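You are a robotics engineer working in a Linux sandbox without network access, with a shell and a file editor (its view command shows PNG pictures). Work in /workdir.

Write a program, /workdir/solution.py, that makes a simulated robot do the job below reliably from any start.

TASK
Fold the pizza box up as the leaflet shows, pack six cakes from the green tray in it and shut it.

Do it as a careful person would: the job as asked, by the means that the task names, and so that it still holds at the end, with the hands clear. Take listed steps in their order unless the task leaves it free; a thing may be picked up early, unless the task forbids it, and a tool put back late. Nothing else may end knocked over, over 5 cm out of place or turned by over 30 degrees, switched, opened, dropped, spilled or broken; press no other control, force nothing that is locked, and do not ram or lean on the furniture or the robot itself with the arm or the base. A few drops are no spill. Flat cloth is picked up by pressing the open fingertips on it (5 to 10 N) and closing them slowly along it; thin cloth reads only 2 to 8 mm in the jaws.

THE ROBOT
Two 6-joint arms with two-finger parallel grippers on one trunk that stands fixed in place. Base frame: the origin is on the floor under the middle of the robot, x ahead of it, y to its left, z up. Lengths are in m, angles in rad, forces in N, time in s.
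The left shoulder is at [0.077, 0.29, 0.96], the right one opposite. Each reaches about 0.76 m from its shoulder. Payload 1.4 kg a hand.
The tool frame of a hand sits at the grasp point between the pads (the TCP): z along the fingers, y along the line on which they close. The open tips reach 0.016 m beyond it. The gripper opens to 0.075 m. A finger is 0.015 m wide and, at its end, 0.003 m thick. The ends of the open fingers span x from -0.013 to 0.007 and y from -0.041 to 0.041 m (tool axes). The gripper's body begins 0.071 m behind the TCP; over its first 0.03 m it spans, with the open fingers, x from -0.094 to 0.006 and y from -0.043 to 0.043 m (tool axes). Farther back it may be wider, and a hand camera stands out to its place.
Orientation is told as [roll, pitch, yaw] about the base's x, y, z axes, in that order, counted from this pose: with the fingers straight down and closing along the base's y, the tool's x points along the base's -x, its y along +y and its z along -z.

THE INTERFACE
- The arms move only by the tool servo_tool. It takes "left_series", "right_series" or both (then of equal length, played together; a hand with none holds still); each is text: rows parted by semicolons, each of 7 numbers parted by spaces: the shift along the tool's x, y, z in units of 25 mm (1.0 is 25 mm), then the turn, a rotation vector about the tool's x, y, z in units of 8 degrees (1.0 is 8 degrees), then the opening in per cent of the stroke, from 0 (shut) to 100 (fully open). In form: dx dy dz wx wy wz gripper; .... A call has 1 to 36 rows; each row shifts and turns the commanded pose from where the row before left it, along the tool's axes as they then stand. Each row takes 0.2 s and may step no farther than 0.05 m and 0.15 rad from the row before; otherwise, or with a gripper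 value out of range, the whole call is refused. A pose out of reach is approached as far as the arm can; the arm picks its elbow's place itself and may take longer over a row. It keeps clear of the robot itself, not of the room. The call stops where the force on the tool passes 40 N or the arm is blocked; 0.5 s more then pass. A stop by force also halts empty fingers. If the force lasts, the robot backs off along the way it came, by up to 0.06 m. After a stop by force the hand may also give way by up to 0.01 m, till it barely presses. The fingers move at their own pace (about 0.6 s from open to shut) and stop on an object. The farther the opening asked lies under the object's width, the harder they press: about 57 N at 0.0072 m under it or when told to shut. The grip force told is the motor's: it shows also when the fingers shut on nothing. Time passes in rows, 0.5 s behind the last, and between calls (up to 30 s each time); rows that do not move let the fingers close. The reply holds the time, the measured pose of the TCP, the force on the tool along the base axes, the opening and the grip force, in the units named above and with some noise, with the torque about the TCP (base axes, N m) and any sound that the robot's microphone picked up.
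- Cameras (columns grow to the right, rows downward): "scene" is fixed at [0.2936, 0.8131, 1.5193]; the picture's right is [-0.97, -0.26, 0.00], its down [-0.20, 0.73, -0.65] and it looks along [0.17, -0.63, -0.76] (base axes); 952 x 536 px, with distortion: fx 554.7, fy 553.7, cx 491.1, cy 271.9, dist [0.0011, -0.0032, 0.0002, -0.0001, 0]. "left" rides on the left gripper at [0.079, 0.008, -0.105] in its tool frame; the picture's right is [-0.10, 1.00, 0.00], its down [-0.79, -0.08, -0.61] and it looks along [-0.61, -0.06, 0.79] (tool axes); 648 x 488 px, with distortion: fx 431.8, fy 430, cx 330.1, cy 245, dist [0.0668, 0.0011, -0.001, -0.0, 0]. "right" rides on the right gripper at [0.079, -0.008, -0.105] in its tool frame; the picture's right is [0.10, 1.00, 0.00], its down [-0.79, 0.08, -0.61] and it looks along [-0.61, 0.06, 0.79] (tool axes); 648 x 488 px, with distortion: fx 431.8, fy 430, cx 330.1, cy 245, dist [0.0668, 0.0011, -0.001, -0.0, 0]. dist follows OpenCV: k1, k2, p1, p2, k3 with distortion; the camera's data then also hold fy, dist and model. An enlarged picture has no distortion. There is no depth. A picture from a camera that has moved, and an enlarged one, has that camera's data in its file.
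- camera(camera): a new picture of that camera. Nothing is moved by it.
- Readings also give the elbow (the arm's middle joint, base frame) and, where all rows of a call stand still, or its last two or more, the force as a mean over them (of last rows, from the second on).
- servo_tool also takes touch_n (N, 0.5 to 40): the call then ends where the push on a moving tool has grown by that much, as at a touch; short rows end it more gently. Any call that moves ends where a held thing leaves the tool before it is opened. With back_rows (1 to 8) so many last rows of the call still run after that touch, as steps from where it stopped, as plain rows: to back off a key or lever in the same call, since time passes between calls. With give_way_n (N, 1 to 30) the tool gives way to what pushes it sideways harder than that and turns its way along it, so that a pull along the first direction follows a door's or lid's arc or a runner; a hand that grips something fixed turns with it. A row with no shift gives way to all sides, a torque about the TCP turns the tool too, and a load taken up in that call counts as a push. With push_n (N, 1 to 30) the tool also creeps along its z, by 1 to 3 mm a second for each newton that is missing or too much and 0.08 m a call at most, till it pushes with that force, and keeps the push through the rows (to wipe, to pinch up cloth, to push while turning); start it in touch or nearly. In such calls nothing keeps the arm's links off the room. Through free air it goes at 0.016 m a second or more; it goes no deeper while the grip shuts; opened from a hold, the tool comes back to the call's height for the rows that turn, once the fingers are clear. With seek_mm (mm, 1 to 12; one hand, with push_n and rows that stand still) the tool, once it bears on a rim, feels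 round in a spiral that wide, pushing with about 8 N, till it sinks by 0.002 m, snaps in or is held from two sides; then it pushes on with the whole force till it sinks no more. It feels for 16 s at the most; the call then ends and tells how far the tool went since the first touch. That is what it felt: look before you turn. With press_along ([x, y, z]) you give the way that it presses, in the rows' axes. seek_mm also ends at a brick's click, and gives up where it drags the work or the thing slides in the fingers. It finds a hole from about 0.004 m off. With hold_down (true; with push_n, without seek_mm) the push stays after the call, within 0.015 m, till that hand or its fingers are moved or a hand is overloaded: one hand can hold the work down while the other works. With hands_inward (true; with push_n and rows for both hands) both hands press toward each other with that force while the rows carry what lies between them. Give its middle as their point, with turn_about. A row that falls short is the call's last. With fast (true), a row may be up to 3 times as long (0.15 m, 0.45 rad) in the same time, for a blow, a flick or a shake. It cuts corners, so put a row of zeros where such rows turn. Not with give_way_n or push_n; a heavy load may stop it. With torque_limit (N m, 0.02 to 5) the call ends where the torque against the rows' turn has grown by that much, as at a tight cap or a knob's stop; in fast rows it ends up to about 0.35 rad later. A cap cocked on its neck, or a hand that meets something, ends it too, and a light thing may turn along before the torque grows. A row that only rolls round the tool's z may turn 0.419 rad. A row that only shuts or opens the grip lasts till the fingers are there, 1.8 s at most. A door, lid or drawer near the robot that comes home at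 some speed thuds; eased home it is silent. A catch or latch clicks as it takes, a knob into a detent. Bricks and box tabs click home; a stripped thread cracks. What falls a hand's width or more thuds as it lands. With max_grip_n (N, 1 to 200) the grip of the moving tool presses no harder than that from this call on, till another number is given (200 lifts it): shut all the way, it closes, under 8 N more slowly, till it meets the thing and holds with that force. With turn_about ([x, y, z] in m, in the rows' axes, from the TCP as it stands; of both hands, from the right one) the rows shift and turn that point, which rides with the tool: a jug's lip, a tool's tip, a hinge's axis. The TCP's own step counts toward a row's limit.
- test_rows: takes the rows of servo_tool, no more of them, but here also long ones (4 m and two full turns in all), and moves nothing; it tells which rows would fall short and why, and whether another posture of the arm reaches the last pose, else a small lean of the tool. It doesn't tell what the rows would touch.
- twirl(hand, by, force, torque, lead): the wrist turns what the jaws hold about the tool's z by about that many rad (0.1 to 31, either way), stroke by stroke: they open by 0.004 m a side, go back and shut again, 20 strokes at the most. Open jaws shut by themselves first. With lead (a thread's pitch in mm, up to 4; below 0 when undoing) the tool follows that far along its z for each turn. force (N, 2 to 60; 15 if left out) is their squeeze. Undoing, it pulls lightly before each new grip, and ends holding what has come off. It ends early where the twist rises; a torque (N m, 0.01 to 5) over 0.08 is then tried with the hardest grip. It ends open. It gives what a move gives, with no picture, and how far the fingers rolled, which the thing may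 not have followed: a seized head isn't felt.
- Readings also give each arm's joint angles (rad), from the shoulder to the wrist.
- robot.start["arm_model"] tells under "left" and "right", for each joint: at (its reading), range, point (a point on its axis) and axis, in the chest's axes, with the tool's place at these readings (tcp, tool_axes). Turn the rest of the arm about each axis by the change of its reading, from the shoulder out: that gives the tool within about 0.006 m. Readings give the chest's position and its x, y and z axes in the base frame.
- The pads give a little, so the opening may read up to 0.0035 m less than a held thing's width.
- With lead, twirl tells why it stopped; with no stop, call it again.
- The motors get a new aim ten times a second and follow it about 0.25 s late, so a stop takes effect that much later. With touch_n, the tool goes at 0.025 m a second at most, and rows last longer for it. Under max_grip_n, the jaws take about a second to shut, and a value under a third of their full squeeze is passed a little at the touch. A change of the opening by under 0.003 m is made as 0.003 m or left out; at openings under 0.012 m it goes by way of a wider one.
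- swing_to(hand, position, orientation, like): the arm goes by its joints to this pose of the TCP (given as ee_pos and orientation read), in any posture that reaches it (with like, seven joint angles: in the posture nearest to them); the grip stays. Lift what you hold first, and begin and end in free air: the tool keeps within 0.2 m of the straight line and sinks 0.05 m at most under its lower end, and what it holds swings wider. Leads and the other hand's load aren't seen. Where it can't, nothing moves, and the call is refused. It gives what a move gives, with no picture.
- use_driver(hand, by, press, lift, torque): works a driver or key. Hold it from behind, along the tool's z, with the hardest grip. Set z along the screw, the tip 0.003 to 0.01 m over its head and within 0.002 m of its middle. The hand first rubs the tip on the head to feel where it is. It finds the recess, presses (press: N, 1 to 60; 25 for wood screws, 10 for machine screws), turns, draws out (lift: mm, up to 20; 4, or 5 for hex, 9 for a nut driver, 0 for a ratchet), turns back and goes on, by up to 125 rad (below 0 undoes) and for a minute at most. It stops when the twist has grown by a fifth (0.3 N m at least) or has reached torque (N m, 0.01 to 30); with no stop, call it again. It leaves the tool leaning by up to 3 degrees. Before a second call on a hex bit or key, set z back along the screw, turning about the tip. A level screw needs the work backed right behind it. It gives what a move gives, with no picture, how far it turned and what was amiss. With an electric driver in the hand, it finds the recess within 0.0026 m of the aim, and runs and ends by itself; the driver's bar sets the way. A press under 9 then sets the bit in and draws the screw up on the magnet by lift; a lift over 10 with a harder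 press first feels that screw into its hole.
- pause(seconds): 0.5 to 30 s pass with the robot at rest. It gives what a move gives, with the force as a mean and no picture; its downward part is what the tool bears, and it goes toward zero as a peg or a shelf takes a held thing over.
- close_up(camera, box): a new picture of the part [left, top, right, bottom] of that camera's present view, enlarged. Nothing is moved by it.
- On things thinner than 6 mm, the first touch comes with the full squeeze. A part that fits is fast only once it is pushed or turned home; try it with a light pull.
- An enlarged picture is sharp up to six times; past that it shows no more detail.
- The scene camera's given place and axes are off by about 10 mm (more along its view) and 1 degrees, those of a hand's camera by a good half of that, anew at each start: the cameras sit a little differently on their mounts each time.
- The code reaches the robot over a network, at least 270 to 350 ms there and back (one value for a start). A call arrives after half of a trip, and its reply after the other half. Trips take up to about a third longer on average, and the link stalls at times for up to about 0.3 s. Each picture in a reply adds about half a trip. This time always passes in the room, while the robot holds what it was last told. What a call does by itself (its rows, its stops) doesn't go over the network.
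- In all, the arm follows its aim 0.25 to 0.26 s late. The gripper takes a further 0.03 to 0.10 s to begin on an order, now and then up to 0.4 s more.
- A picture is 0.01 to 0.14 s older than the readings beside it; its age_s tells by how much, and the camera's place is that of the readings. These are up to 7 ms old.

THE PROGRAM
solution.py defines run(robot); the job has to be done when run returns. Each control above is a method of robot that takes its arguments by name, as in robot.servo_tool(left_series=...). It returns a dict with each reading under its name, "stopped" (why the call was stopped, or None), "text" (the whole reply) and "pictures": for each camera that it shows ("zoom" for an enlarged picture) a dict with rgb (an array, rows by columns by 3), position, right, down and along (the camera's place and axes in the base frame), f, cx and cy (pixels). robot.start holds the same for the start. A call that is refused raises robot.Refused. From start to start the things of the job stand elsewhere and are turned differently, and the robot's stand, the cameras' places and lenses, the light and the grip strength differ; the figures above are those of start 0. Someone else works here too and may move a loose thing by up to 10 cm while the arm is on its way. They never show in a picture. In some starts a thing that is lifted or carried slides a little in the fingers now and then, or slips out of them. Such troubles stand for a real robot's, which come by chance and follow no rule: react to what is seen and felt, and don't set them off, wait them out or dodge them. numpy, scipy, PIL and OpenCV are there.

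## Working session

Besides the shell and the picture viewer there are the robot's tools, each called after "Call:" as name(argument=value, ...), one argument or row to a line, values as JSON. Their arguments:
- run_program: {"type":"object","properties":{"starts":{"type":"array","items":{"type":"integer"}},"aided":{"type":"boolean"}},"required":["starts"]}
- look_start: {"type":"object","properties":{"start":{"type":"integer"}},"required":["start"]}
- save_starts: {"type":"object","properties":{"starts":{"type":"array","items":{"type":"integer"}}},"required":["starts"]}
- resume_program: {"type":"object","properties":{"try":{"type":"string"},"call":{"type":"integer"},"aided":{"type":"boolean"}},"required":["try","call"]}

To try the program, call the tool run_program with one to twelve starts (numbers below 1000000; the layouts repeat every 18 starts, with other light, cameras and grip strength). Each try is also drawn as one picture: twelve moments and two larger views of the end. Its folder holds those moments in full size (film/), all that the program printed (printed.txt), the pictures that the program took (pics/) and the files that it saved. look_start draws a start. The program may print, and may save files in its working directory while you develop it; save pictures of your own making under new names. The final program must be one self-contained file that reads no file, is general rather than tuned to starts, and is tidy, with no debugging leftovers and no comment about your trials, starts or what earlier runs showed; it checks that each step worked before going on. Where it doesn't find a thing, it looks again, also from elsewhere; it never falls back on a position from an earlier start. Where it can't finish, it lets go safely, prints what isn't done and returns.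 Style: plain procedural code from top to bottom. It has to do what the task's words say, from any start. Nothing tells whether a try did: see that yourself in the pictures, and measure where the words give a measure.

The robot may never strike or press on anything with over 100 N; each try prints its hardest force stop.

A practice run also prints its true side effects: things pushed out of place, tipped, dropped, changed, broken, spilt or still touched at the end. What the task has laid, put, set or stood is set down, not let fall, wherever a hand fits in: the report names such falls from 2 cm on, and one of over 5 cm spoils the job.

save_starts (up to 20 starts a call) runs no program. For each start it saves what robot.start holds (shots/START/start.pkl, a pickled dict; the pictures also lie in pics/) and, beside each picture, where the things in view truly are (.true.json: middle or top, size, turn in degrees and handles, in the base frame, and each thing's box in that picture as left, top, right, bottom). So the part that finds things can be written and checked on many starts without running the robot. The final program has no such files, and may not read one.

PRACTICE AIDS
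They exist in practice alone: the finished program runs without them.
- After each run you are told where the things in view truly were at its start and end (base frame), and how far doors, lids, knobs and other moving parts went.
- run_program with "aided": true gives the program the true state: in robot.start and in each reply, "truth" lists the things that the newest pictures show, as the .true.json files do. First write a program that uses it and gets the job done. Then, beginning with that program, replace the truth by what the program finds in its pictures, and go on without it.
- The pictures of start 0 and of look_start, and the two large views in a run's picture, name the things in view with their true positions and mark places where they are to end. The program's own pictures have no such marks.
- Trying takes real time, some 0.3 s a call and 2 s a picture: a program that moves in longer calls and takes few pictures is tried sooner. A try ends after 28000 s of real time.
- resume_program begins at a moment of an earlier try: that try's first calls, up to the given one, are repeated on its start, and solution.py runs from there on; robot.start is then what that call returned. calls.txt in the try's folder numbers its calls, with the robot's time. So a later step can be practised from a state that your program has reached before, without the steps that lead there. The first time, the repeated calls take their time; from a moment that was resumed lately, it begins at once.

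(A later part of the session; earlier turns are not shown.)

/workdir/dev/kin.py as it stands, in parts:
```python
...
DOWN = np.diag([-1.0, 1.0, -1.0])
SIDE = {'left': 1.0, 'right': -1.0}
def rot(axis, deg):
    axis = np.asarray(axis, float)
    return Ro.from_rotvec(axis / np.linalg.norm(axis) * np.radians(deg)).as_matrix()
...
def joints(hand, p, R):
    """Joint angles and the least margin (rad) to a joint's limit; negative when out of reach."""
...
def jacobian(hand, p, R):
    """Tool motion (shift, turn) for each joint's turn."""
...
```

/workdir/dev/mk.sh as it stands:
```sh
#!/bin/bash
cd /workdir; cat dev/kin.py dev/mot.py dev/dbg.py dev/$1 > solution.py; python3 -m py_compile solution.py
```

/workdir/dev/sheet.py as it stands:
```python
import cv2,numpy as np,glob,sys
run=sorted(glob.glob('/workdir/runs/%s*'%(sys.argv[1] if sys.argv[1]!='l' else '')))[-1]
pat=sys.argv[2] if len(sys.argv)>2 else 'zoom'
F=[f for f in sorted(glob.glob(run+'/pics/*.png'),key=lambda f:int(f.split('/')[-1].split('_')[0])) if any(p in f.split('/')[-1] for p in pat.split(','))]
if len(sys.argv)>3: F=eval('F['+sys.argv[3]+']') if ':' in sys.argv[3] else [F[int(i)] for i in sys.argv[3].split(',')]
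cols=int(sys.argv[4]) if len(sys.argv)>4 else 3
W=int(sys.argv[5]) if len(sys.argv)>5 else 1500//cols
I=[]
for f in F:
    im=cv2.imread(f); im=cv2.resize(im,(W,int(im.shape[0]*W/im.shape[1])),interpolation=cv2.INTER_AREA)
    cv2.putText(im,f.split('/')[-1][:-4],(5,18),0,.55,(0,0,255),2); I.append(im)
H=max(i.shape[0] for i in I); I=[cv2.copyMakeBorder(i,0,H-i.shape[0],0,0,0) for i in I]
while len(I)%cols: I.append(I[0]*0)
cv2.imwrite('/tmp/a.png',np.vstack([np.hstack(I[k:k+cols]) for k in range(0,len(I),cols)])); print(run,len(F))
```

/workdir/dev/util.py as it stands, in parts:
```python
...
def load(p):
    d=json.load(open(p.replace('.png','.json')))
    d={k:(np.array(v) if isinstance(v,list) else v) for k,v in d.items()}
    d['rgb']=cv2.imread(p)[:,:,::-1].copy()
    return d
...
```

View /tmp/a.png

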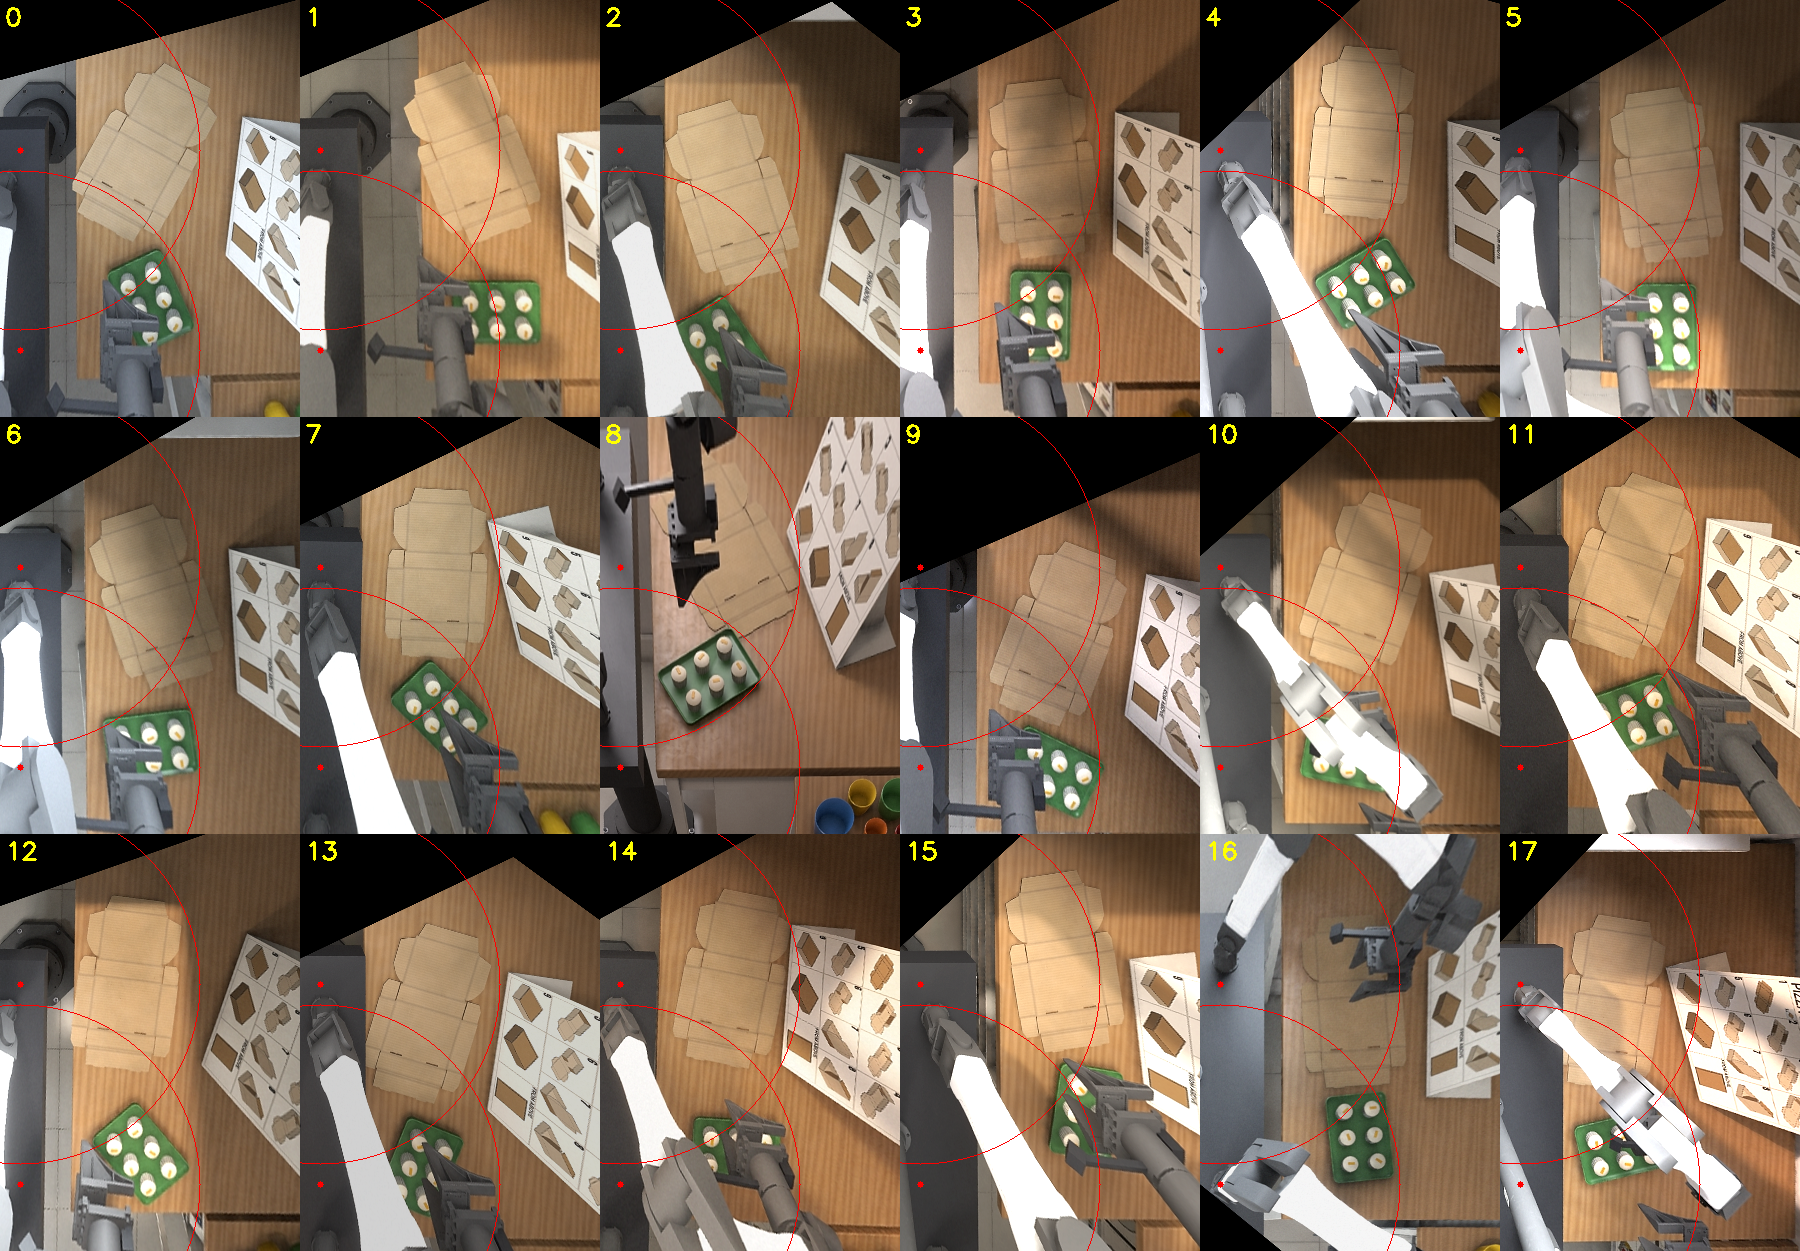

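```bash
cd /workdir; for r in 009 010 011; do echo == $r; cut -c1-170 runs/${r}_start3/printed.txt | head -40; done; cat runs/011_start3/calls.txt | head -5 | cut -c1-200; cat dev/e2.py
```

```text
== 009
close t=57 box [0.442, 0.19, 0.741] 7.0 tilt 0 LS=14 | l tcp [-119    0   18] cmd [-115    0    6] F [-4  0  7] g 61.7
arc t=60 box [0.444, 0.19, 0.741] 7.0 tilt 0 LS=33 | l tcp [-115    0   23] cmd [-108    0   -6] F [-3 -1 16] g 54.0
arc t=62 box [0.448, 0.192, 0.741] 8.0 tilt 0 LS=41 | l tcp [-110    1   26] cmd [-102    0   -2] F [-3 -1 10] g 46.7
arc t=64 box [0.448, 0.192, 0.741] 8.0 tilt 0 LS=54 | l tcp [-106    2   30] cmd [-94   0   1] F [-5  1  7] g 46.2
up t=67 box [0.451, 0.194, 0.742] 8.0 tilt 0 LS=24 | l tcp [-123    1   57] cmd [-124    0   56] F [ 3 -1 -1] g 75.0
close t=71 box [0.453, 0.196, 0.742] 8.0 tilt 0 LS=25 | l tcp [-116   -1   18] cmd [-114    0    6] F [-3  0  5] g 52.5
arc t=74 box [0.458, 0.201, 0.741] 10.0 tilt 0 LS=41 | l tcp [-109   -1   21] cmd [-107    0   -6] F [-4  0 14] g 44.0
arc t=76 box [0.458, 0.201, 0.741] 10.0 tilt 0 LS=55 | l tcp [-105    0   25] cmd [-100    0   -2] F [-2  1 10] g 41.5
arc t=78 box [0.459, 0.201, 0.741] 10.0 tilt 0 LS=71 | l tcp [-98   2  30] cmd [-93   0   0] F [-1 -1 10] g 37.5
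up t=81 box [0.461, 0.202, 0.741] 11.0 tilt 0 LS=34 | l tcp [-123    1   57] cmd [-123    0   56] F [1 0 1] g 74.5
close t=85 box [0.464, 0.205, 0.741] 11.0 tilt 0 LS=36 | l tcp [-113    0   18] cmd [-111    0    6] F [-2  1  3] g 48.3
arc t=89 box [0.466, 0.206, 0.741] 12.0 tilt 0 LS=77 | l tcp [-101   -1   19] cmd [-105    0   -7] F [-2  0 12] g 21.3
arc t=91 box [0.466, 0.206, 0.741] 12.0 tilt 0 LS=89 | l tcp [-97   1  21] cmd [-98   0  -3] F [-3  1  6] g 21.3
arc t=92 box [0.466, 0.206, 0.741] 12.0 tilt 0 LS=102 | l tcp [-94   2  21] cmd [-91   0  -1] F [-4  1  5] g 21.3
up t=95 box [0.466, 0.207, 0.741] 12.0 tilt 0 LS=51 | l tcp [-124    1   57] cmd [-123    0   56] F [ 3 -1  0] g 74.7
open t=95 box [0.466, 0.207, 0.741] 12.0 tilt 0 LS=51 | l tcp [-124    1   57] cmd [-123    0   56] F [ 3 -1  0] g 74.7
over t=106 box [0.466, 0.207, 0.741] 12.0 tilt 0 LS=92 | l tcp [-89   4  26] cmd [-83   0  -3] F [-4  0  6] g 45.0
0.1
  rel t=109 box [0.466, 0.207, 0.741] 12.0 tilt 0 LS=51 | l tcp [-110    0   46] cmd [-110    0   46] F [ 2 -1 -3] g 75.0
over t=114 box [0.466, 0.206, 0.741] 12.0 tilt 0 LS=94 | l tcp [-93   3  25] cmd [-80   0  -5] F [-6  2  8] g 38.7
1.8
  rel t=116 box [0.467, 0.207, 0.741] 12.0 tilt 0 LS=51 | l tcp [-110    2   47] cmd [-110    0   46] F [ 1 -1 -2] g 74.5
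over t=121 box [0.467, 0.206, 0.741] 12.0 tilt 0 LS=94 | l tcp [-91   3  26] cmd [-78   0  -6] F [-2  0  5] g 40.8
2.5
  rel t=123 box [0.467, 0.207, 0.741] 12.0 tilt 0 LS=52 | l tcp [-110    1   47] cmd [-110    0   46] F [ 2 -2 -1] g 74.7
over t=128 box [0.466, 0.206, 0.741] 12.0 tilt 0 LS=95 | l tcp [-90   4  26] cmd [-75   0  -8] F [-5  2  9] g 43.0
1.0
  rel t=130 box [0.467, 0.207, 0.741] 12.0 tilt 0 LS=53 | l tcp [-109    0   47] cmd [-110    0   46] F [ 2 -1 -1] g 75.0
over t=135 box [0.466, 0.206, 0.741] 12.0 tilt 0 LS=102 | l tcp [-87   3  25] cmd [-73   0  -9] F [-3  0  5] g 37.2
2.1
  rel t=138 box [0.467, 0.207, 0.742] 12.0 tilt 0 LS=56 | l tcp [-110    0   46] cmd [-110    0   46] F [1 0 0] g 75.0
over t=142 box [0.465, 0.206, 0.741] 12.0 tilt 0 LS=107 | l tcp [-87   4  24] cmd [-70   0 -11] F [-5  2 10] g 33.3
0.8
  rel t=145 box [0.467, 0.208, 0.742] 12.0 tilt 0 LS=59 | l tcp [-111    1   47] cmd [-110    0   46] F [ 2 -1 -1] g 75.0
open t=145 box [0.467, 0.208, 0.742] 12.0 tilt 0 LS=59 | l tcp [-111    1   47] cmd [-110    0   46] F [ 2 -1 -1] g 75.0
== 010
  >> ['stopped in row 11 (left hand): the held thing left the tool; the commanded pose is now the measured one']
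drag t=155 box [0.451, 0.364, 0.742] 78.0 tilt 0 LS=59 | l tcp [-86  30  15] cmd [-100   30    1] F [ 2  1 11] g 0.0
over t=167 box [0.448, 0.392, 0.741] 83.0 tilt 0 LS=59 | l tcp [-83  -1  29] cmd [-64   0  -6] F [-3  2 11] g 36.2
9.7
  rel t=172 box [0.447, 0.399, 0.741] 83.0 tilt 0 LS=55 | l tcp [-90   6  74] cmd [-89   0  82] F [1 0 0] g 74.7
over t=181 box [0.448, 0.396, 0.741] 83.0 tilt 0 LS=45 | l tcp [-70   1  19] cmd [-60   0  -8] F [-3  2  8] g 24.3
0.1
  rel t=186 box [0.446, 0.398, 0.742] 83.0 tilt 0 LS=45 | l tcp [-89   3  72] cmd [-89   0  82] F [0 1 0] g 75.0
over t=195 box [0.448, 0.391, 0.741] 82.0 tilt 0 LS=45 | l tcp [-66   0  17] cmd [-55   0 -10] F [-3  2  9] g 14.7
0.1
  rel t=200 box [0.447, 0.393, 0.741] 83.0 tilt 0 LS=45 | l tcp [-89   2  76] cmd [-89   0  82] F [ 1 -1 -1] g 74.7
over t=210 box [0.448, 0.386, 0.741] 82.0 tilt 0 LS=45 | l tcp [-66   1  17] cmd [-55   0 -10] F [-2  3  8] g 14.3
0.1
  rel t=215 box [0.445, 0.388, 0.741] 82.0 tilt 0 LS=45 | l tcp [-90   4  74] cmd [-89   0  82] F [ 1 -1 -1] g 75.0
over t=224 box [0.446, 0.381, 0.741] 81.0 tilt 0 LS=45 | l tcp [-67   1  16] cmd [-55   0 -10] F [-2  3  8] g 14.3
0.1
  rel t=241 box [0.445, 0.383, 0.742] 81.0 tilt 0 LS=45 | l tcp [-91   4  75] cmd [-89   0  82] F [ 0  0 -1] g 75.0
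over t=250 box [0.446, 0.375, 0.741] 81.0 tilt 0 LS=45 | l tcp [-66   2  16] cmd [-52   0 -12] F [-1  2  8] g 9.5
0.1
  rel t=255 box [0.445, 0.378, 0.742] 81.0 tilt 0 LS=45 | l tcp [-91   1  76] cmd [-89   0  82] F [ 1 -1 -2] g 75.0
over t=266 box [0.446, 0.369, 0.741] 80.0 tilt 0 LS=45 | l tcp [-66   1  15] cmd [-52   0 -12] F [-2  0  9] g 7.3
0.0
  rel t=282 box [0.444, 0.371, 0.742] 80.0 tilt 0 LS=45 | l tcp [-92   3  74] cmd [-89   0  82] F [ 0 -1 -1] g 75.0
later t=345 box [0.444, 0.371, 0.742] 80.0 tilt 0 LS=45 | l tcp [-92   1  77] cmd [-89   0  82] F [ 0 -1 -1] g 75.0
drag t=355 box [0.396, 0.387, 0.741] 82.0 tilt 0 LS=46 | l tcp [ 6 80 16] cmd [  0 120   1] F [ 1 -5  6] g 0.0
== 011
over t=155 box [0.468, 0.208, 0.741] 12.0 tilt 0 LS=119 | l tcp [-77  -2  20] cmd [-68   0  -9] F [-3  0  7] g 20.3
0.9
  rel t=160 box [0.469, 0.21, 0.741] 12.0 tilt 0 LS=65 | l tcp [-98  -2  80] cmd [-100    0   82] F [ 1 -1 -1] g 74.5
over t=167 box [0.469, 0.21, 0.741] 11.0 tilt 0 LS=122 | l tcp [-76  -3  21] cmd [-62   0  -9] F [-2 -1  5] g 20.5
2.5
  rel t=172 box [0.471, 0.212, 0.741] 11.0 tilt 0 LS=69 | l tcp [-89  -2  82] cmd [-94   0  82] F [ 1 -1 -2] g 74.7
over t=178 box [0.473, 0.213, 0.741] 11.0 tilt 0 LS=129 | l tcp [-74  -1  21] cmd [-55   0 -10] F [-6  0  7] g 15.5
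3.0
  rel t=183 box [0.474, 0.215, 0.742] 10.0 tilt 0 LS=73 | l tcp [-85  -4  82] cmd [-89   0  82] F [2 0 0] g 75.0
over t=191 box [0.476, 0.216, 0.741] 10.0 tilt 0 LS=135 LFE=-1 LBE=-1 | l tcp [-71  -3  22] cmd [-55   0 -10] F [-3 -2  9] g 15.0
3.2
  rel t=202 box [0.476, 0.218, 0.742] 10.0 tilt 0 LS=80 LFE=-1 LBE=-1 | l tcp [-84  -3  79] cmd [-89   0  82] F [ 1 -1 -1] g 74.7
over t=209 box [0.477, 0.219, 0.742] 10.0 tilt 0 LS=125 LFE=-1 LBE=-1 | l tcp [-77  -2  26] cmd [-51   0 -12] F [-7 -1 13] g 5.0
31.2
  rel t=214 box [0.478, 0.223, 0.741] 10.0 tilt 0 LS=80 LFE=-1 LBE=-1 | l tcp [-84  -2  80] cmd [-89   0  82] F [ 3 -2 -1] g 75.0
over t=222 box [0.48, 0.224, 0.741] 10.0 tilt 0 LS=129 LFE=-1 LBE=-1 | l tcp [-76  -2  24] cmd [-51   0 -12] F [-5 -2 10] g 6.7
7.7
  rel t=227 box [0.481, 0.227, 0.742] 11.0 tilt 0 LS=80 LFE=-1 LBE=-1 | l tcp [-86  -1  80] cmd [-89   0  82] F [ 1 -1 -1] g 74.5
1 2.5 s servo_tool
2 6.0 s servo_tool
3 6.4 s camera
4 8.0 s servo_tool
5 9.7 s servo_tool
def pinch(u_in, z_in, v, lean, gap, side=-1, yaw=-90, g=None):
    """inner fingertip at (u_in, v, z_in); outer finger `gap` mm away toward side; body leans inward."""
    R = tool(yaw, 0 if side < 0 else 180, lean)
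    s = np.sign((tool(yaw)[:, 1])[0]) * -side
    return at((u_in, v, z_in), R, gap / 0.75 if g is None else g, tip=TIP + np.array([0, s * gap / 2000, 0]))
def run(robot):
    setup(robot)
    U=-86
    go('left', pinch(U, 60, 0, -2, 75))
    for k in range(4):
        l0,F,Z=-3,10,-22
        S['box'] = tbox(); a0=truth()['left side']['now']
        go('left', pinch(U, 20, 0, l0, 75), pinch(U, -8, 0, l0, 75), step=0.01)
        g0=15+51*np.cos(np.radians(a0))
        go('left', pinch(U+4, -8, 0, l0, g0, g=(g0-15)/.75), step=0.002, max_grip_n=6); show('close', ['left'])
        go('left', pinch(U+4, Z, 0, l0, g0, g=30), step=0.004, max_grip_n=F)
        for l in [12,24,36]:
            go('left', pinch(U+4, Z-6, 0, l, g0-l*0.3,g=30), turn=0.08); show('arc', ['left'])
        go('left', pinch(U+4, -12, 0, 36, 75), pinch(U, 40, 0, 0, 75), step=0.01); show('up', ['left'])
        if truth()['left side']['now']>35: break
    robot.pause(seconds=5); snap((-100,0,30),0.1); show('open', ['left'])
    U=-72
    for a,g in [(30,45),(30,38),(30,32),(30,26),(30,20),(30,14)]:
        S['box'] = tbox()
        go('left', pinch(U, 30, 0, 0, 75), pinch(U, -12, 0, 5, 75),step=0.01)
        go('left', pinch(U, -22, 0, 10, 60), pinch(U, -28, 0, a, g), step=0.005,turn=0.08,max_grip_n=20); show('over', ['left']); print(S['reply']['left_grip_force'])
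        go('left', pinch(U, -15, 0, 10, 75), pinch(U, 30, 0, 0, 75), step=0.01,turn=0.08); show('  rel', ['left'])
    snap((-100,0,30),0.1)
    robot.pause(seconds=20); snap((-100,0,30),0.1); show('open', ['left'])
```

```bash
cd /workdir; cat > dev/fitk.py <<'E'
import sys,pickle,glob; sys.path.insert(0,'dev')
from kin import *
np.set_printoptions(precision=3,suppress=True,linewidth=200)
# check jacobian
p=np.array([.4,.2,.8]); R=rot([1,2,0],20)@rot([0,0,1],-50)@DOWN
J=jacobian('left',p,R); q=joints('left',p,R)[0]
N=[]
for k in range(6):
    d=np.zeros(6); d[k]=1e-5
    N.append((joints('left',p+d[:3],Ro.from_rotvec(d[3:]).as_matrix()@R)[0]-q)/1e-5)
print(np.array(N).T@J)
X=[];Y=[]
for f in sys.argv[1:]:
  for r,c in pickle.load(open(f,'rb')):
    for h in SIDE:
        p=np.array(r[h+'_ee_pos']); R=Ro.from_euler('xyz',r[h+'_orientation']).as_matrix()@DOWN
        dq=joints(h,c[h][0],c[h][1])[0]-joints(h,p,R)[0]
        tau=jacobian(h,p,R).T@np.r_[r[h+'_wrist_force'],r[h+'_wrist_torque']]
        if 'out of reach' not in r['text'] and np.abs(dq).max()<0.2: X.append(dq);Y.append(-tau)
        if len(X)<24: print(h,dq*1000,-tau)
X=np.array(X);Y=np.array(Y)
print(len(X),(X*Y).sum(0)/(X*X).sum(0))
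E
python3 dev/fitk.py runs/012_start13/log.pkl
```

```text
[[ 1.  0.  0.  0.  0.  0.]
 [ 0.  1. -0. -0.  0. -0.]
 [-0.  0.  1.  0. -0.  0.]
 [ 0. -0. -0.  1.  0. -0.]
 [ 0.  0.  0.  0.  1. -0.]
 [ 0.  0.  0.  0.  0. -1.]]
left [-8.459 -5.028  7.435 -9.753 12.676  6.174] [ 0.083  0.211  0.706  0.419 -0.019  0.024]
right [-0.77   1.001 -0.912  0.904 -0.108  0.228] [-0.114 -0.158  0.002  0.162 -0.098  0.017]
left [-8.31  -5.416  7.051 -9.831 12.118  6.193] [ 0.141  0.09   0.345  0.181  0.074 -0.008]
right [  1.652  10.159 -12.6    -7.018  -4.856  -2.718] [ 0.202  0.1   -0.275 -0.297  0.119 -0.052]
left [-7.684 -5.641  6.731 -9.509 11.971  6.841] [-0.006  0.084  0.289  0.134 -0.063  0.073]
right [-0.781 11.869  7.067 -8.297 -5.819 -4.318] [ 0.27   0.749  0.413  0.007  0.14  -0.066]
left [-7.877 -5.097  6.44  -9.694 12.016  6.642] [ 0.115  0.385  1.026  0.564 -0.053  0.04 ]
right [ -1.05   28.622  13.826 -36.513  -3.858  -5.137] [ 0.124  2.132  0.936  0.013  0.075 -0.026]
left [-7.873 -4.282  5.5   -8.856 12.488  4.576] [0.083 0.06  0.261 0.108 0.013 0.043]
right [  0.951  58.02   16.381 -68.255  -4.686  -3.303] [-0.158  3.856  0.728 -0.615  0.02  -0.038]
left [-8.066 -3.737  5.208 -9.042 12.533  4.376] [0.106 0.053 0.325 0.251 0.043 0.054]
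right [ -1.007  87.275  18.088 -99.475  -3.738  -3.294] [ 0.039  6.496  1.768 -0.611  0.167 -0.095]
left [-7.438 -3.653  5.182 -9.324 12.385  5.026] [ 0.029  0.167  0.543  0.333 -0.036  0.03 ]
right [  -0.16   114.183   20.324 -132.754   -0.039   -3.025] [-0.589  8.414  1.654 -1.184 -0.003 -0.087]
left [  -8.313  456.385  182.015 -638.667   12.453    4.106] [ 0.004  0.213  0.625  0.312 -0.109  0.051]
right [  -1.452  115.808   19.094 -131.126    0.189   -2.14 ] [-0.412  8.661  1.679 -1.269  0.071 -0.053]
left [  -7.127  578.458  192.091 -768.429   11.568    5.191] [-0.042  0.174  0.285  0.014 -0.082 -0.016]
right [  -1.452  115.808   19.094 -131.126    0.189   -2.14 ] [-0.377  8.767  2.078 -1.005  0.043 -0.042]
left [  -7.32   647.399  195.471 -840.681   11.615    4.992] [ 0.052  0.008 -0.067 -0.11   0.057 -0.035]
right [  -1.142  115.675   19.306 -131.062   -0.351   -0.938] [-0.697  8.58   1.866 -1.116 -0.046 -0.057]
left [  -5.842  615.015  171.058 -798.891   -3.329    2.576] [-0.123 -0.357 -0.841 -0.337  0.09  -0.102]
right [  -2.067  115.68    20.02  -132.404    1.962   -1.85 ] [-0.739  8.584  1.797 -1.184 -0.056 -0.071]
left [  -6.392  588.292  161.64  -763.054   -2.015    0.121] [-0.198 -0.248 -0.728 -0.467 -0.081 -0.078]
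right [  -1.844  115.515   20.311 -132.505    1.87    -1.645] [-0.306  9.019  1.927 -1.185  0.163 -0.107]
left [  -2.659  573.735  156.765 -744.611   -3.642    3.664] [-0.043 -0.174 -0.542 -0.29   0.048 -0.108]
right [  -1.621  115.35    20.602 -132.607    1.779   -1.44 ] [-0.659  8.885  2.17  -0.984 -0.052 -0.042]
left [ -12.593  537.525  169.692 -716.781   -1.942   -6.724] [-0.118 -0.103 -0.14   0.016 -0.03  -0.047]
right [  -2.362  116.023   18.72  -129.795    3.567   -1.915] [-0.501  8.587  1.771 -1.177  0.027 -0.084]
left [ -10.84   502.8    190.458 -699.21    -1.21    -4.574] [-0.037 -0.184 -0.223  0.062  0.091 -0.08 ]
right [  -2.427  115.776   19.169 -130.039    3.734   -0.172] [-0.473  8.261  1.803 -1.064  0.066 -0.112]
left [  -5.626  471.107  201.245 -678.928   -4.821    2.143] [ 0.098 -0.358 -0.617 -0.095  0.296 -0.101]
right [  -2.427  115.776   19.169 -130.039    3.734   -0.172] [-0.809  8.725  2.014 -1.051 -0.095  0.001]
left [  -3.807  438.957  214.252 -660.25    -5.47     3.905] [-0.049 -0.101 -0.099  0.069  0.005 -0.001]
right [  -3.058  115.596   18.897 -129.658    3.995   -0.751] [-0.819  8.694  2.005 -1.022 -0.12  -0.044]
left [  -2.729  409.908  224.262 -633.071   -4.42     5.403] [ 0.015 -0.064 -0.295 -0.162  0.072 -0.102]
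right [  -3.759  115.128   19.842 -130.735    6.216   -1.459] [-0.427  8.481  1.62  -1.242  0.053 -0.059]
left [  -1.112  392.634  227.89  -616.424   -4.154    5.055] [ 0.097 -0.043 -0.299 -0.181  0.092 -0.097]
right [  -3.759  115.128   19.842 -130.735    6.216   -1.459] [-0.566  8.846  2.215 -0.948  0.    -0.074]
left [  -5.581  381.554  228.217 -604.642   -2.908    1.658] [-0.108 -0.263 -0.699 -0.375 -0.011 -0.08 ]
31 [42.241 75.016 91.717  8.004 -1.206  9.992]
```

```bash
cd /workdir; ls runs/011_start3/pics runs/009_start3/pics runs/012_start13/pics| grep png; python3 dev/sheet.py 003 zoom,left 1:13 3 600
```

```text
036_scene.png
068_zoom.png
093_zoom.png
096_zoom.png
095_zoom.png
096_scene.png
124_zoom.png
000_left.png
000_right.png
000_scene.png
017_left.png
018_zoom.png
024_left.png
025_zoom.png
036_left.png
037_zoom.png
041_zoom.png
/workdir/runs/003_start13 10
```

View /tmp/a.png

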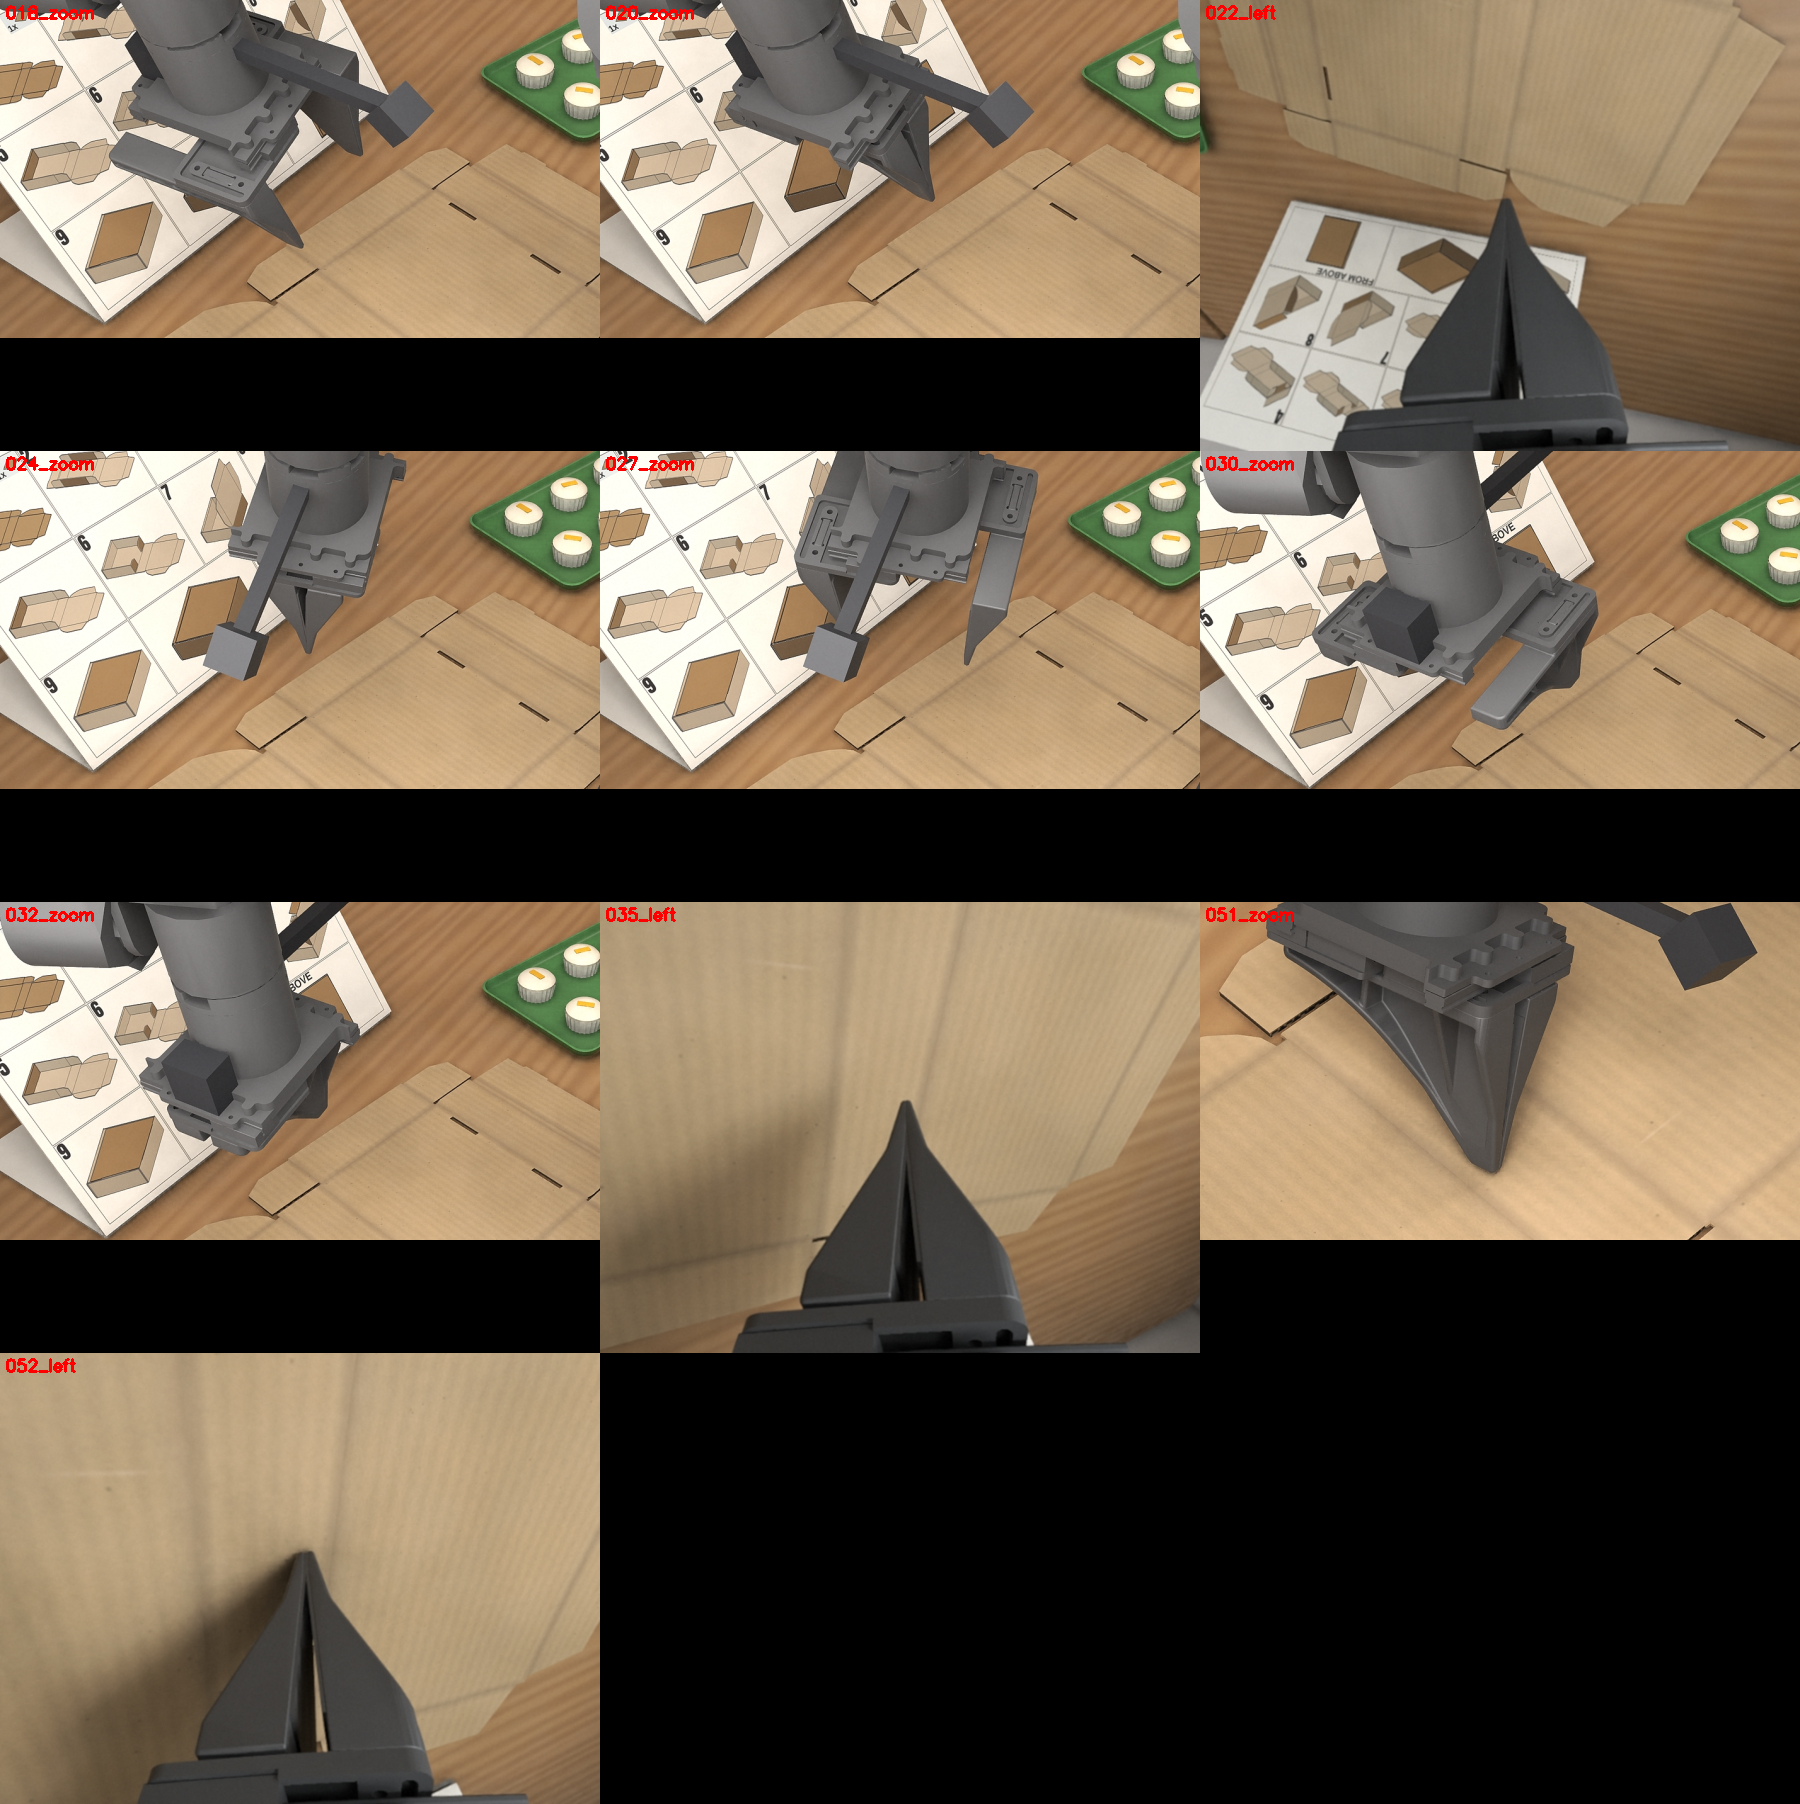

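```bash
cd /workdir; mkdir -p dev/old; cp dev/*.py dev/old/; rm dev/e[1-4].py
cat > dev/kin.py <<'E'
import numpy as np
import cv2
from scipy.spatial.transform import Rotation

HANDS = ('left', 'right')
SHOULDER = {'left': np.array([0.06, 0.3, 0.96]), 'right': np.array([0.06, -0.3, 0.96])}
UP = np.array([0.0, 0.0, 1.0])
DOWN = np.diag([-1.0, 1.0, -1.0])
TIP = np.array([0.0, 0.0, 0.016])
WRIST = np.array([-0.0441, 0.0, -0.1825])
STIFFNESS = np.array([80.0, 80.0, 80.0, 10.0, 10.0, 10.0])


def rot(axis, degrees):
    return Rotation.from_rotvec(unit(axis) * np.radians(degrees)).as_matrix()


def unit(v):
    return np.asarray(v, float) / np.linalg.norm(v)


def joints(hand, tip, R):
    """Joint angles for a fingertip pose, and the least margin to a limit (negative: out of reach)."""
    w = tip + R @ WRIST - SHOULDER[hand]
    turn = np.arctan2(w[1], w[0])
    out = np.array([np.cos(turn), np.sin(turn), 0.0])
    pitch = np.arctan2(R[:, 2] @ out, R[2, 2]) % (2 * np.pi)
    swing = np.arcsin(np.clip(R[:, 2] @ np.cross(UP, out), -1, 1))
    axis = np.sin(pitch) * UP - np.cos(pitch) * out
    roll = np.arctan2(axis @ R[:, 1], -axis @ R[:, 0])
    r, h = w @ out - 0.02 - 0.074 * np.sin(pitch), w[2] - 0.074 * np.cos(pitch)
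    span = np.hypot(r, h)
    bend = np.arccos(np.clip((span ** 2 - 0.264 ** 2 - 0.2522 ** 2) / (2 * 0.264 * 0.2522), -1, 1))
    lift = np.arctan2(r, h) - np.arctan2(0.2522 * np.sin(bend), 0.264 + 0.2522 * np.cos(bend))
    elbow = bend + 0.2405
    wrist = pitch - lift - elbow
    margin = min(2.059 - lift, 3.054 - elbow, 1.535 - abs(wrist), 1.535 - abs(swing), 2.059 - abs(roll), (0.5162 - span) * 8)
    return np.array([turn, lift, elbow, wrist, swing, roll]), margin


def chain(hand, q):
    """Fingertip pose, joint places and joint axes for the given joint angles."""
    out = np.array([np.cos(q[0]), np.sin(q[0]), 0.0])
    side = np.cross(UP, out)
    points = [SHOULDER[hand], SHOULDER[hand] + 0.02 * out]
    for length, angle in [(0.264, q[1]), (0.2522, q[1] + q[2] - 0.2405), (0.074, q[1] + q[2] + q[3])]:
        along = np.sin(angle) * out + np.cos(angle) * UP
        points.append(points[-1] + length * along)
    axis = np.cross(along, side)
    z = np.cos(q[4]) * along + np.sin(q[4]) * side
    x = -np.cos(q[5]) * axis - np.sin(q[5]) * np.cross(axis, z)
    R = np.array([x, np.cross(z, x), z]).T
    return points[-1] - R @ WRIST, R, np.array(points + points[-1:]), np.array([UP, side, side, side, axis, z])
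E
cat > /tmp/t.py <<'E'
import sys; sys.path.insert(0,'dev')
from kin import *
np.set_printoptions(precision=3,suppress=True,linewidth=200)
p=np.array([.4,.2,.8]); R=rot([1,2,0],20)@rot([0,0,1],-50)@DOWN
q=joints('left',p,R)[0]; t,R2,P,A=chain('left',q); print(t,np.abs(R2-R).max())
for k in range(6):
    d=np.zeros(6); d[k]=1e-6; t2,R3,_,_=chain('left',q+d)
    print(k,(t2-t)/1e-6-np.cross(A[k],t-P[k]),Rotation.from_matrix(R3@R2.T).as_rotvec()/1e-6-A[k])
E
python3 /tmp/t.py
```

```text
[0.384 0.16  0.799] 0.8965648661999633
0 [-0.  0.  0.] [ 0. -0. -0.]
1 [-0.  0.  0.] [ 0.  0. -0.]
2 [-0.  0.  0.] [ 0.  0. -0.]
3 [ 0. -0.  0.] [ 0.  0. -0.]
4 [ 0. -0.  0.] [-0. -0. -0.]
5 [ 0.009 -0.086 -0.017] [ 0.612 -0.306  1.879]
```

```bash
cd /workdir; sed -i 's/x = -np.cos(q\[5\]) \* axis - np.sin(q\[5\]) \* np.cross(axis, z)/x = -np.cos(q[5]) * axis + np.sin(q[5]) * np.cross(axis, z)/' dev/kin.py; python3 /tmp/t.py
cat > dev/mot.py <<'E'


S = {}
FRICTION = np.zeros(6)


def pose(tip, R, grip=0.0, push=(0, 0, 0), twist=(0, 0, 0)):
    """What a hand is to do: fingertip place, axes, opening (m), and the force and torque it is to exert."""
    return np.array(tip, float), R, grip, np.array([*push, *twist], float)


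def measured(hand):
    reply = S['reply']
    R = Rotation.from_euler('xyz', reply[hand + '_orientation']).as_matrix() @ DOWN
    return np.array(reply[hand + '_ee_pos']) + R @ TIP, R


def resync(hand, grip):
    S['aim', hand] = pose(*measured(hand), grip)
    S['sent', hand] = measured(hand)
    S['slack', hand] = np.zeros(6)


def begin(robot):
    S['robot'], S['reply'] = robot, robot.start
    for hand in HANDS:
        resync(hand, min(0.075, robot.start[hand + '_grip_width']))


def command(hand, aim):
    """The pose to ask of the soft arm so that it comes to `aim` and pushes as wanted there."""
    q = joints(hand, *aim[:2])[0]
    moved = q - joints(hand, *S['aim', hand][:2])[0]
    S['slack', hand] = np.clip(S['slack', hand] + 3 * moved, -FRICTION, FRICTION)
    tip, _, points, axes = chain(hand, q)
    torque = np.cross(axes, tip - points) @ aim[3][:3] + axes @ aim[3][3:]
    return chain(hand, q + torque / STIFFNESS + S['slack', hand])[:2]


def between(a, b, step, turn):
    w = Rotation.from_matrix(a[1].T @ b[1]).as_rotvec()
    n = int(np.ceil(max(1e-6, np.linalg.norm(b[0] - a[0]) / step, np.linalg.norm(w) / turn, np.linalg.norm(b[3][:3] - a[3][:3]) / 3)))
    return [(a[0] + (b[0] - a[0]) * k, a[1] @ Rotation.from_rotvec(w * k).as_matrix(), a[2] + (b[2] - a[2]) * k, a[3] + (b[3] - a[3]) * k)
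            for k in np.arange(1, n + 1) / n]


def through(hand, poses, step=0.03, turn=0.1):
    poses = [S['aim', hand], *poses]
    return [p for a, b in zip(poses, poses[1:]) for p in between(a, b, step, turn)]


def row(hand, aim):
    (a, A), (b, B) = S['sent', hand], command(hand, aim)
    shift = A.T @ (b - B @ TIP - a + A @ TIP)
    turn = Rotation.from_matrix(A.T @ B).as_rotvec()
    part = min(1.0, 0.049 / max(np.linalg.norm(shift), 1e-9), 0.148 / max(np.linalg.norm(turn), 1e-9))
    B = A @ Rotation.from_rotvec(turn * part).as_matrix()
    S['sent', hand], S['aim', hand] = (a - A @ TIP + A @ shift * part + B @ TIP, B), aim
    return ' '.join('%.5f' % x for x in [*shift * part / 0.025, *np.degrees(turn * part) / 8, np.clip(aim[2] / 0.00075, 0, 100)])


def play(paths, **options):
    """Runs the hands along their lists of poses; False if the robot stopped or fell short."""
    n = max(len(path) for path in paths.values())
    paths = {hand: path + path[-1:] * (n - len(path)) for hand, path in paths.items()}
    for h, p in paths.items():
        m = [joints(h, a[0], a[1])[1] for a in p]
        if min(m) < 0.02: print('REACH', h, np.round(min(m), 2), np.argmin(m), n, np.round(joints(h, *p[np.argmin(m)][:2])[0], 2))
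    for i in range(0, n, 36):
        series = {hand + '_series': ';'.join(row(hand, aim) for aim in path[i:i + 36]) for hand, path in paths.items()}
        reply = S['reply'] = S['robot'].servo_tool(**series, **options)
        log()
        if reply['stopped'] or 'commanded pose' in reply['text'] or 'out of reach' in reply['text']:
            for hand in paths:
                if reply['stopped'] or hand + ' hand' in reply['text']:
                    resync(hand, S['aim', hand][2])
            return False
    return True


def go(hand, *poses, step=0.03, turn=0.1, wait=0, **options):
    return play({hand: through(hand, poses, step, turn) + [poses[-1]] * wait}, **options)
E
cat > dev/dbg.py <<'E'


import pickle
LOG = []
def log():
    r = S['reply']
    extra = [l for l in r['text'].split('\n') if not l.startswith(('time', 'left_', 'right_', 'chest', 'left joints', 'right joints'))]
    if extra: print('  >>', extra)
    LOG.append(({k: v for k, v in r.items() if k != 'pictures'}, {k: v for k, v in S.items() if isinstance(k, tuple)}))
    pickle.dump(LOG, open('log.pkl', 'wb'))
def truth():
    return {t['name'].replace('pizza box ', ''): t for t in S['reply'].get('truth', []) if t['name'] != 'cake'}
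def tbox():
    T = truth(); b = T['pizza box']
    return np.array([*b['centre'][:2], 0.74]), rot([0, 0, 1], b['yaw'])
def show(tag='', hands=HANDS):
    T = truth(); r = S['reply']; s = '%s t=%.0f' % (tag, r['time'] if 'time' in r else -1)
    if 'pizza box' in T: b = T['pizza box']; s += ' box %s %s/%s' % (b['centre'][:2], b['yaw'], b['tilt'])
    ab = lambda n: ''.join(w[0] for w in n.split()).upper()
    s += ' ' + ' '.join('%s=%.0f' % (ab(n), t['now']) for n, t in T.items() if 'now' in t and abs(t['now']) > 0.6)
    for h in hands:
        p, R = measured(h); o, B = S['box']
        s += ' | %s %s aim %s F %s g%.0f' % (h[0], np.round(B.T @ (p - o) * 1000).astype(int), np.round(B.T @ (S['aim', h][0] - o) * 1000).astype(int), np.round(B.T @ r[h + '_wrist_force']).astype(int), r[h + '_grip_width'] * 1000)
    print(s)
def snap(uvz=(0, 0, 0), size=0.15):
    o, B = S['box']; c = S['scene']
    q = o + B @ np.array(uvz) / 1000 - c['position']; d = q @ c['along']
    x = q @ c['right'] / d * c['f'] + c['cx']; y = q @ c['down'] / d * c['f'] + c['cy']; s = size / d * c['f']
    r = S['robot'].close_up(camera='scene', box=[int(max(0, x - s * 1.77)), int(max(0, y - s)), int(min(951, x + s * 1.77)), int(min(535, y + s))])
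    if 'truth' in r: S['reply'] = dict(S['reply'], truth=r['truth'])
def at(uvz, R, g=0, push=(0, 0, 0)):
    o, B = S['box']
    return pose(o + B @ np.array(uvz, float) / 1000, B @ R, g / 1000, B @ np.array(push, float))
def tool(yaw, lean_dir=0, lean=0):
    a = np.radians(lean_dir)
    return rot([-np.sin(a), np.cos(a), 0], lean) @ rot([0, 0, 1], yaw) @ DOWN
def setup(robot, log=None):
    begin(robot)
    if 'scene' not in robot.start.get('pictures', {}):
        r = robot.camera(camera='scene'); S['scene'] = r['pictures']['scene']; S['reply'] = dict(S['reply'], truth=r.get('truth', []))
    else: S['scene'] = robot.start['pictures']['scene']
    S['box'] = tbox()
def bearing(hand, uvz):
    """direction (deg, box frame) from the point to the hand's shoulder, and distance"""
    o, B = S['box']; d = B.T @ (SHOULDER[hand] - o) - np.array(uvz) / 1000
    return np.degrees(np.arctan2(d[1], d[0])), np.hypot(d[0], d[1])
E
cat > dev/e5.py <<'E'
def run(robot):
    setup(robot)
    rng = np.random.default_rng(1)
    o, B = S['box']
    for h in ['left', 'right']:
        n = 0
        while n < (9 if h == 'left' else 5):
            uvz = np.r_[rng.uniform(-80, 80), rng.uniform(-100, 200) if h == 'left' else rng.uniform(-180, 0), rng.uniform(70, 170)]
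            b, d = bearing(h, uvz)
            R = tool(b + 180 + rng.uniform(-95, 95), b + rng.uniform(-90, 90), rng.uniform(0, 35))
            P = at(uvz, R, 75 * (n % 2))
            if joints(h, P[0], P[1])[1] < 0.15 or P[0][0] < 0.36: continue
            if min(joints(h, a[0], a[1])[1] for a in through(h, [P])) < 0.05: continue
            n += 1
            go(h, P, wait=1); robot.camera(camera=h)
        if h == 'left': go(h, pose([0.33, 0.42, 0.98], DOWN))
    snap((0, 60, 0), 0.25)
    for side in (-1, 1):
        S['box'] = tbox()
        b, d = bearing('right', (-20 * side, -50, 0))
        lean = max(30, np.degrees(np.arcsin(np.clip((d - 0.49) / 0.256, 0, 0.85))))
        Rr = tool(b + 180, b, lean)
        go('right', at((-20 * side, -50, 70), Rr), at((-20 * side, -50, 15), Rr))
        go('right', at((-20 * side, -50, 3), Rr), at((-20 * side, -50, 3), Rr, push=(0, 0, -12)), step=0.005); show('hold')
        b, d = bearing('left', (165 * side, 40, 0))
        Rl = tool(-90, 180, 8) if side < 0 else tool(0, 180, max(0, np.degrees(np.arcsin((d - 0.50) / 0.256))))
        go('left', at((0, 60, 150), tool(-45)), at((168 * side, 40, 80), Rl), at((168 * side, 40, 15), Rl))
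        go('left', at((168 * side, 40, 0), Rl), at((168 * side, 40, 0), Rl, push=(0, 0, -3)), step=0.005); show('down', ['left'])
        go('left', at((155 * side, 40, 0), Rl, push=(-2 * side, 0, -3)), at((155 * side, 40, 0), Rl, push=(-4 * side, 0, -1)), step=0.004); show('in', ['left'])
        robot.camera(camera='left')
        for a in [5, 10, 20, 30, 45, 60, 90, 120, 140, 150, 160]:
            t = np.radians(a); f = np.interp(a, [0, 30, 60], [4, 3, 0]); r = np.interp(a, [0, 30, 60], [54, 52, 38]); off = np.interp(a, [30, 60], [0, 5])
            go('left', at((side * (101.5 + r * np.cos(t) + off * np.sin(t)), 40, r * np.sin(t) - off * np.cos(t)), Rl, push=(-side * f * np.cos(t), 0, -f * np.sin(t))), step=0.005); show('arc %d' % a, ['left'])
        snap((100 * side, 0, 30), 0.12)
        go('left', at((100 * side, 40, 55), Rl), at((120 * side, 40, 90), Rl), step=0.01); show('back')
        go('right', at((-20 * side, -50, 3), Rr), at((-20 * side, -50, 70), Rr))
    snap((0, 0, 30), 0.15)
E
dev/mk.sh e5.py
```

```text
[0.4 0.2 0.8] 2.7755575615628914e-16
0 [-0.  0.  0.] [-0. -0. -0.]
1 [-0.  0.  0.] [ 0. -0.  0.]
2 [-0.  0.  0.] [ 0. -0.  0.]
3 [ 0. -0.  0.] [ 0. -0.  0.]
4 [ 0. -0.  0.] [ 0. -0.  0.]
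5 [ 0. -0. -0.] [-0.  0. -0.]
```

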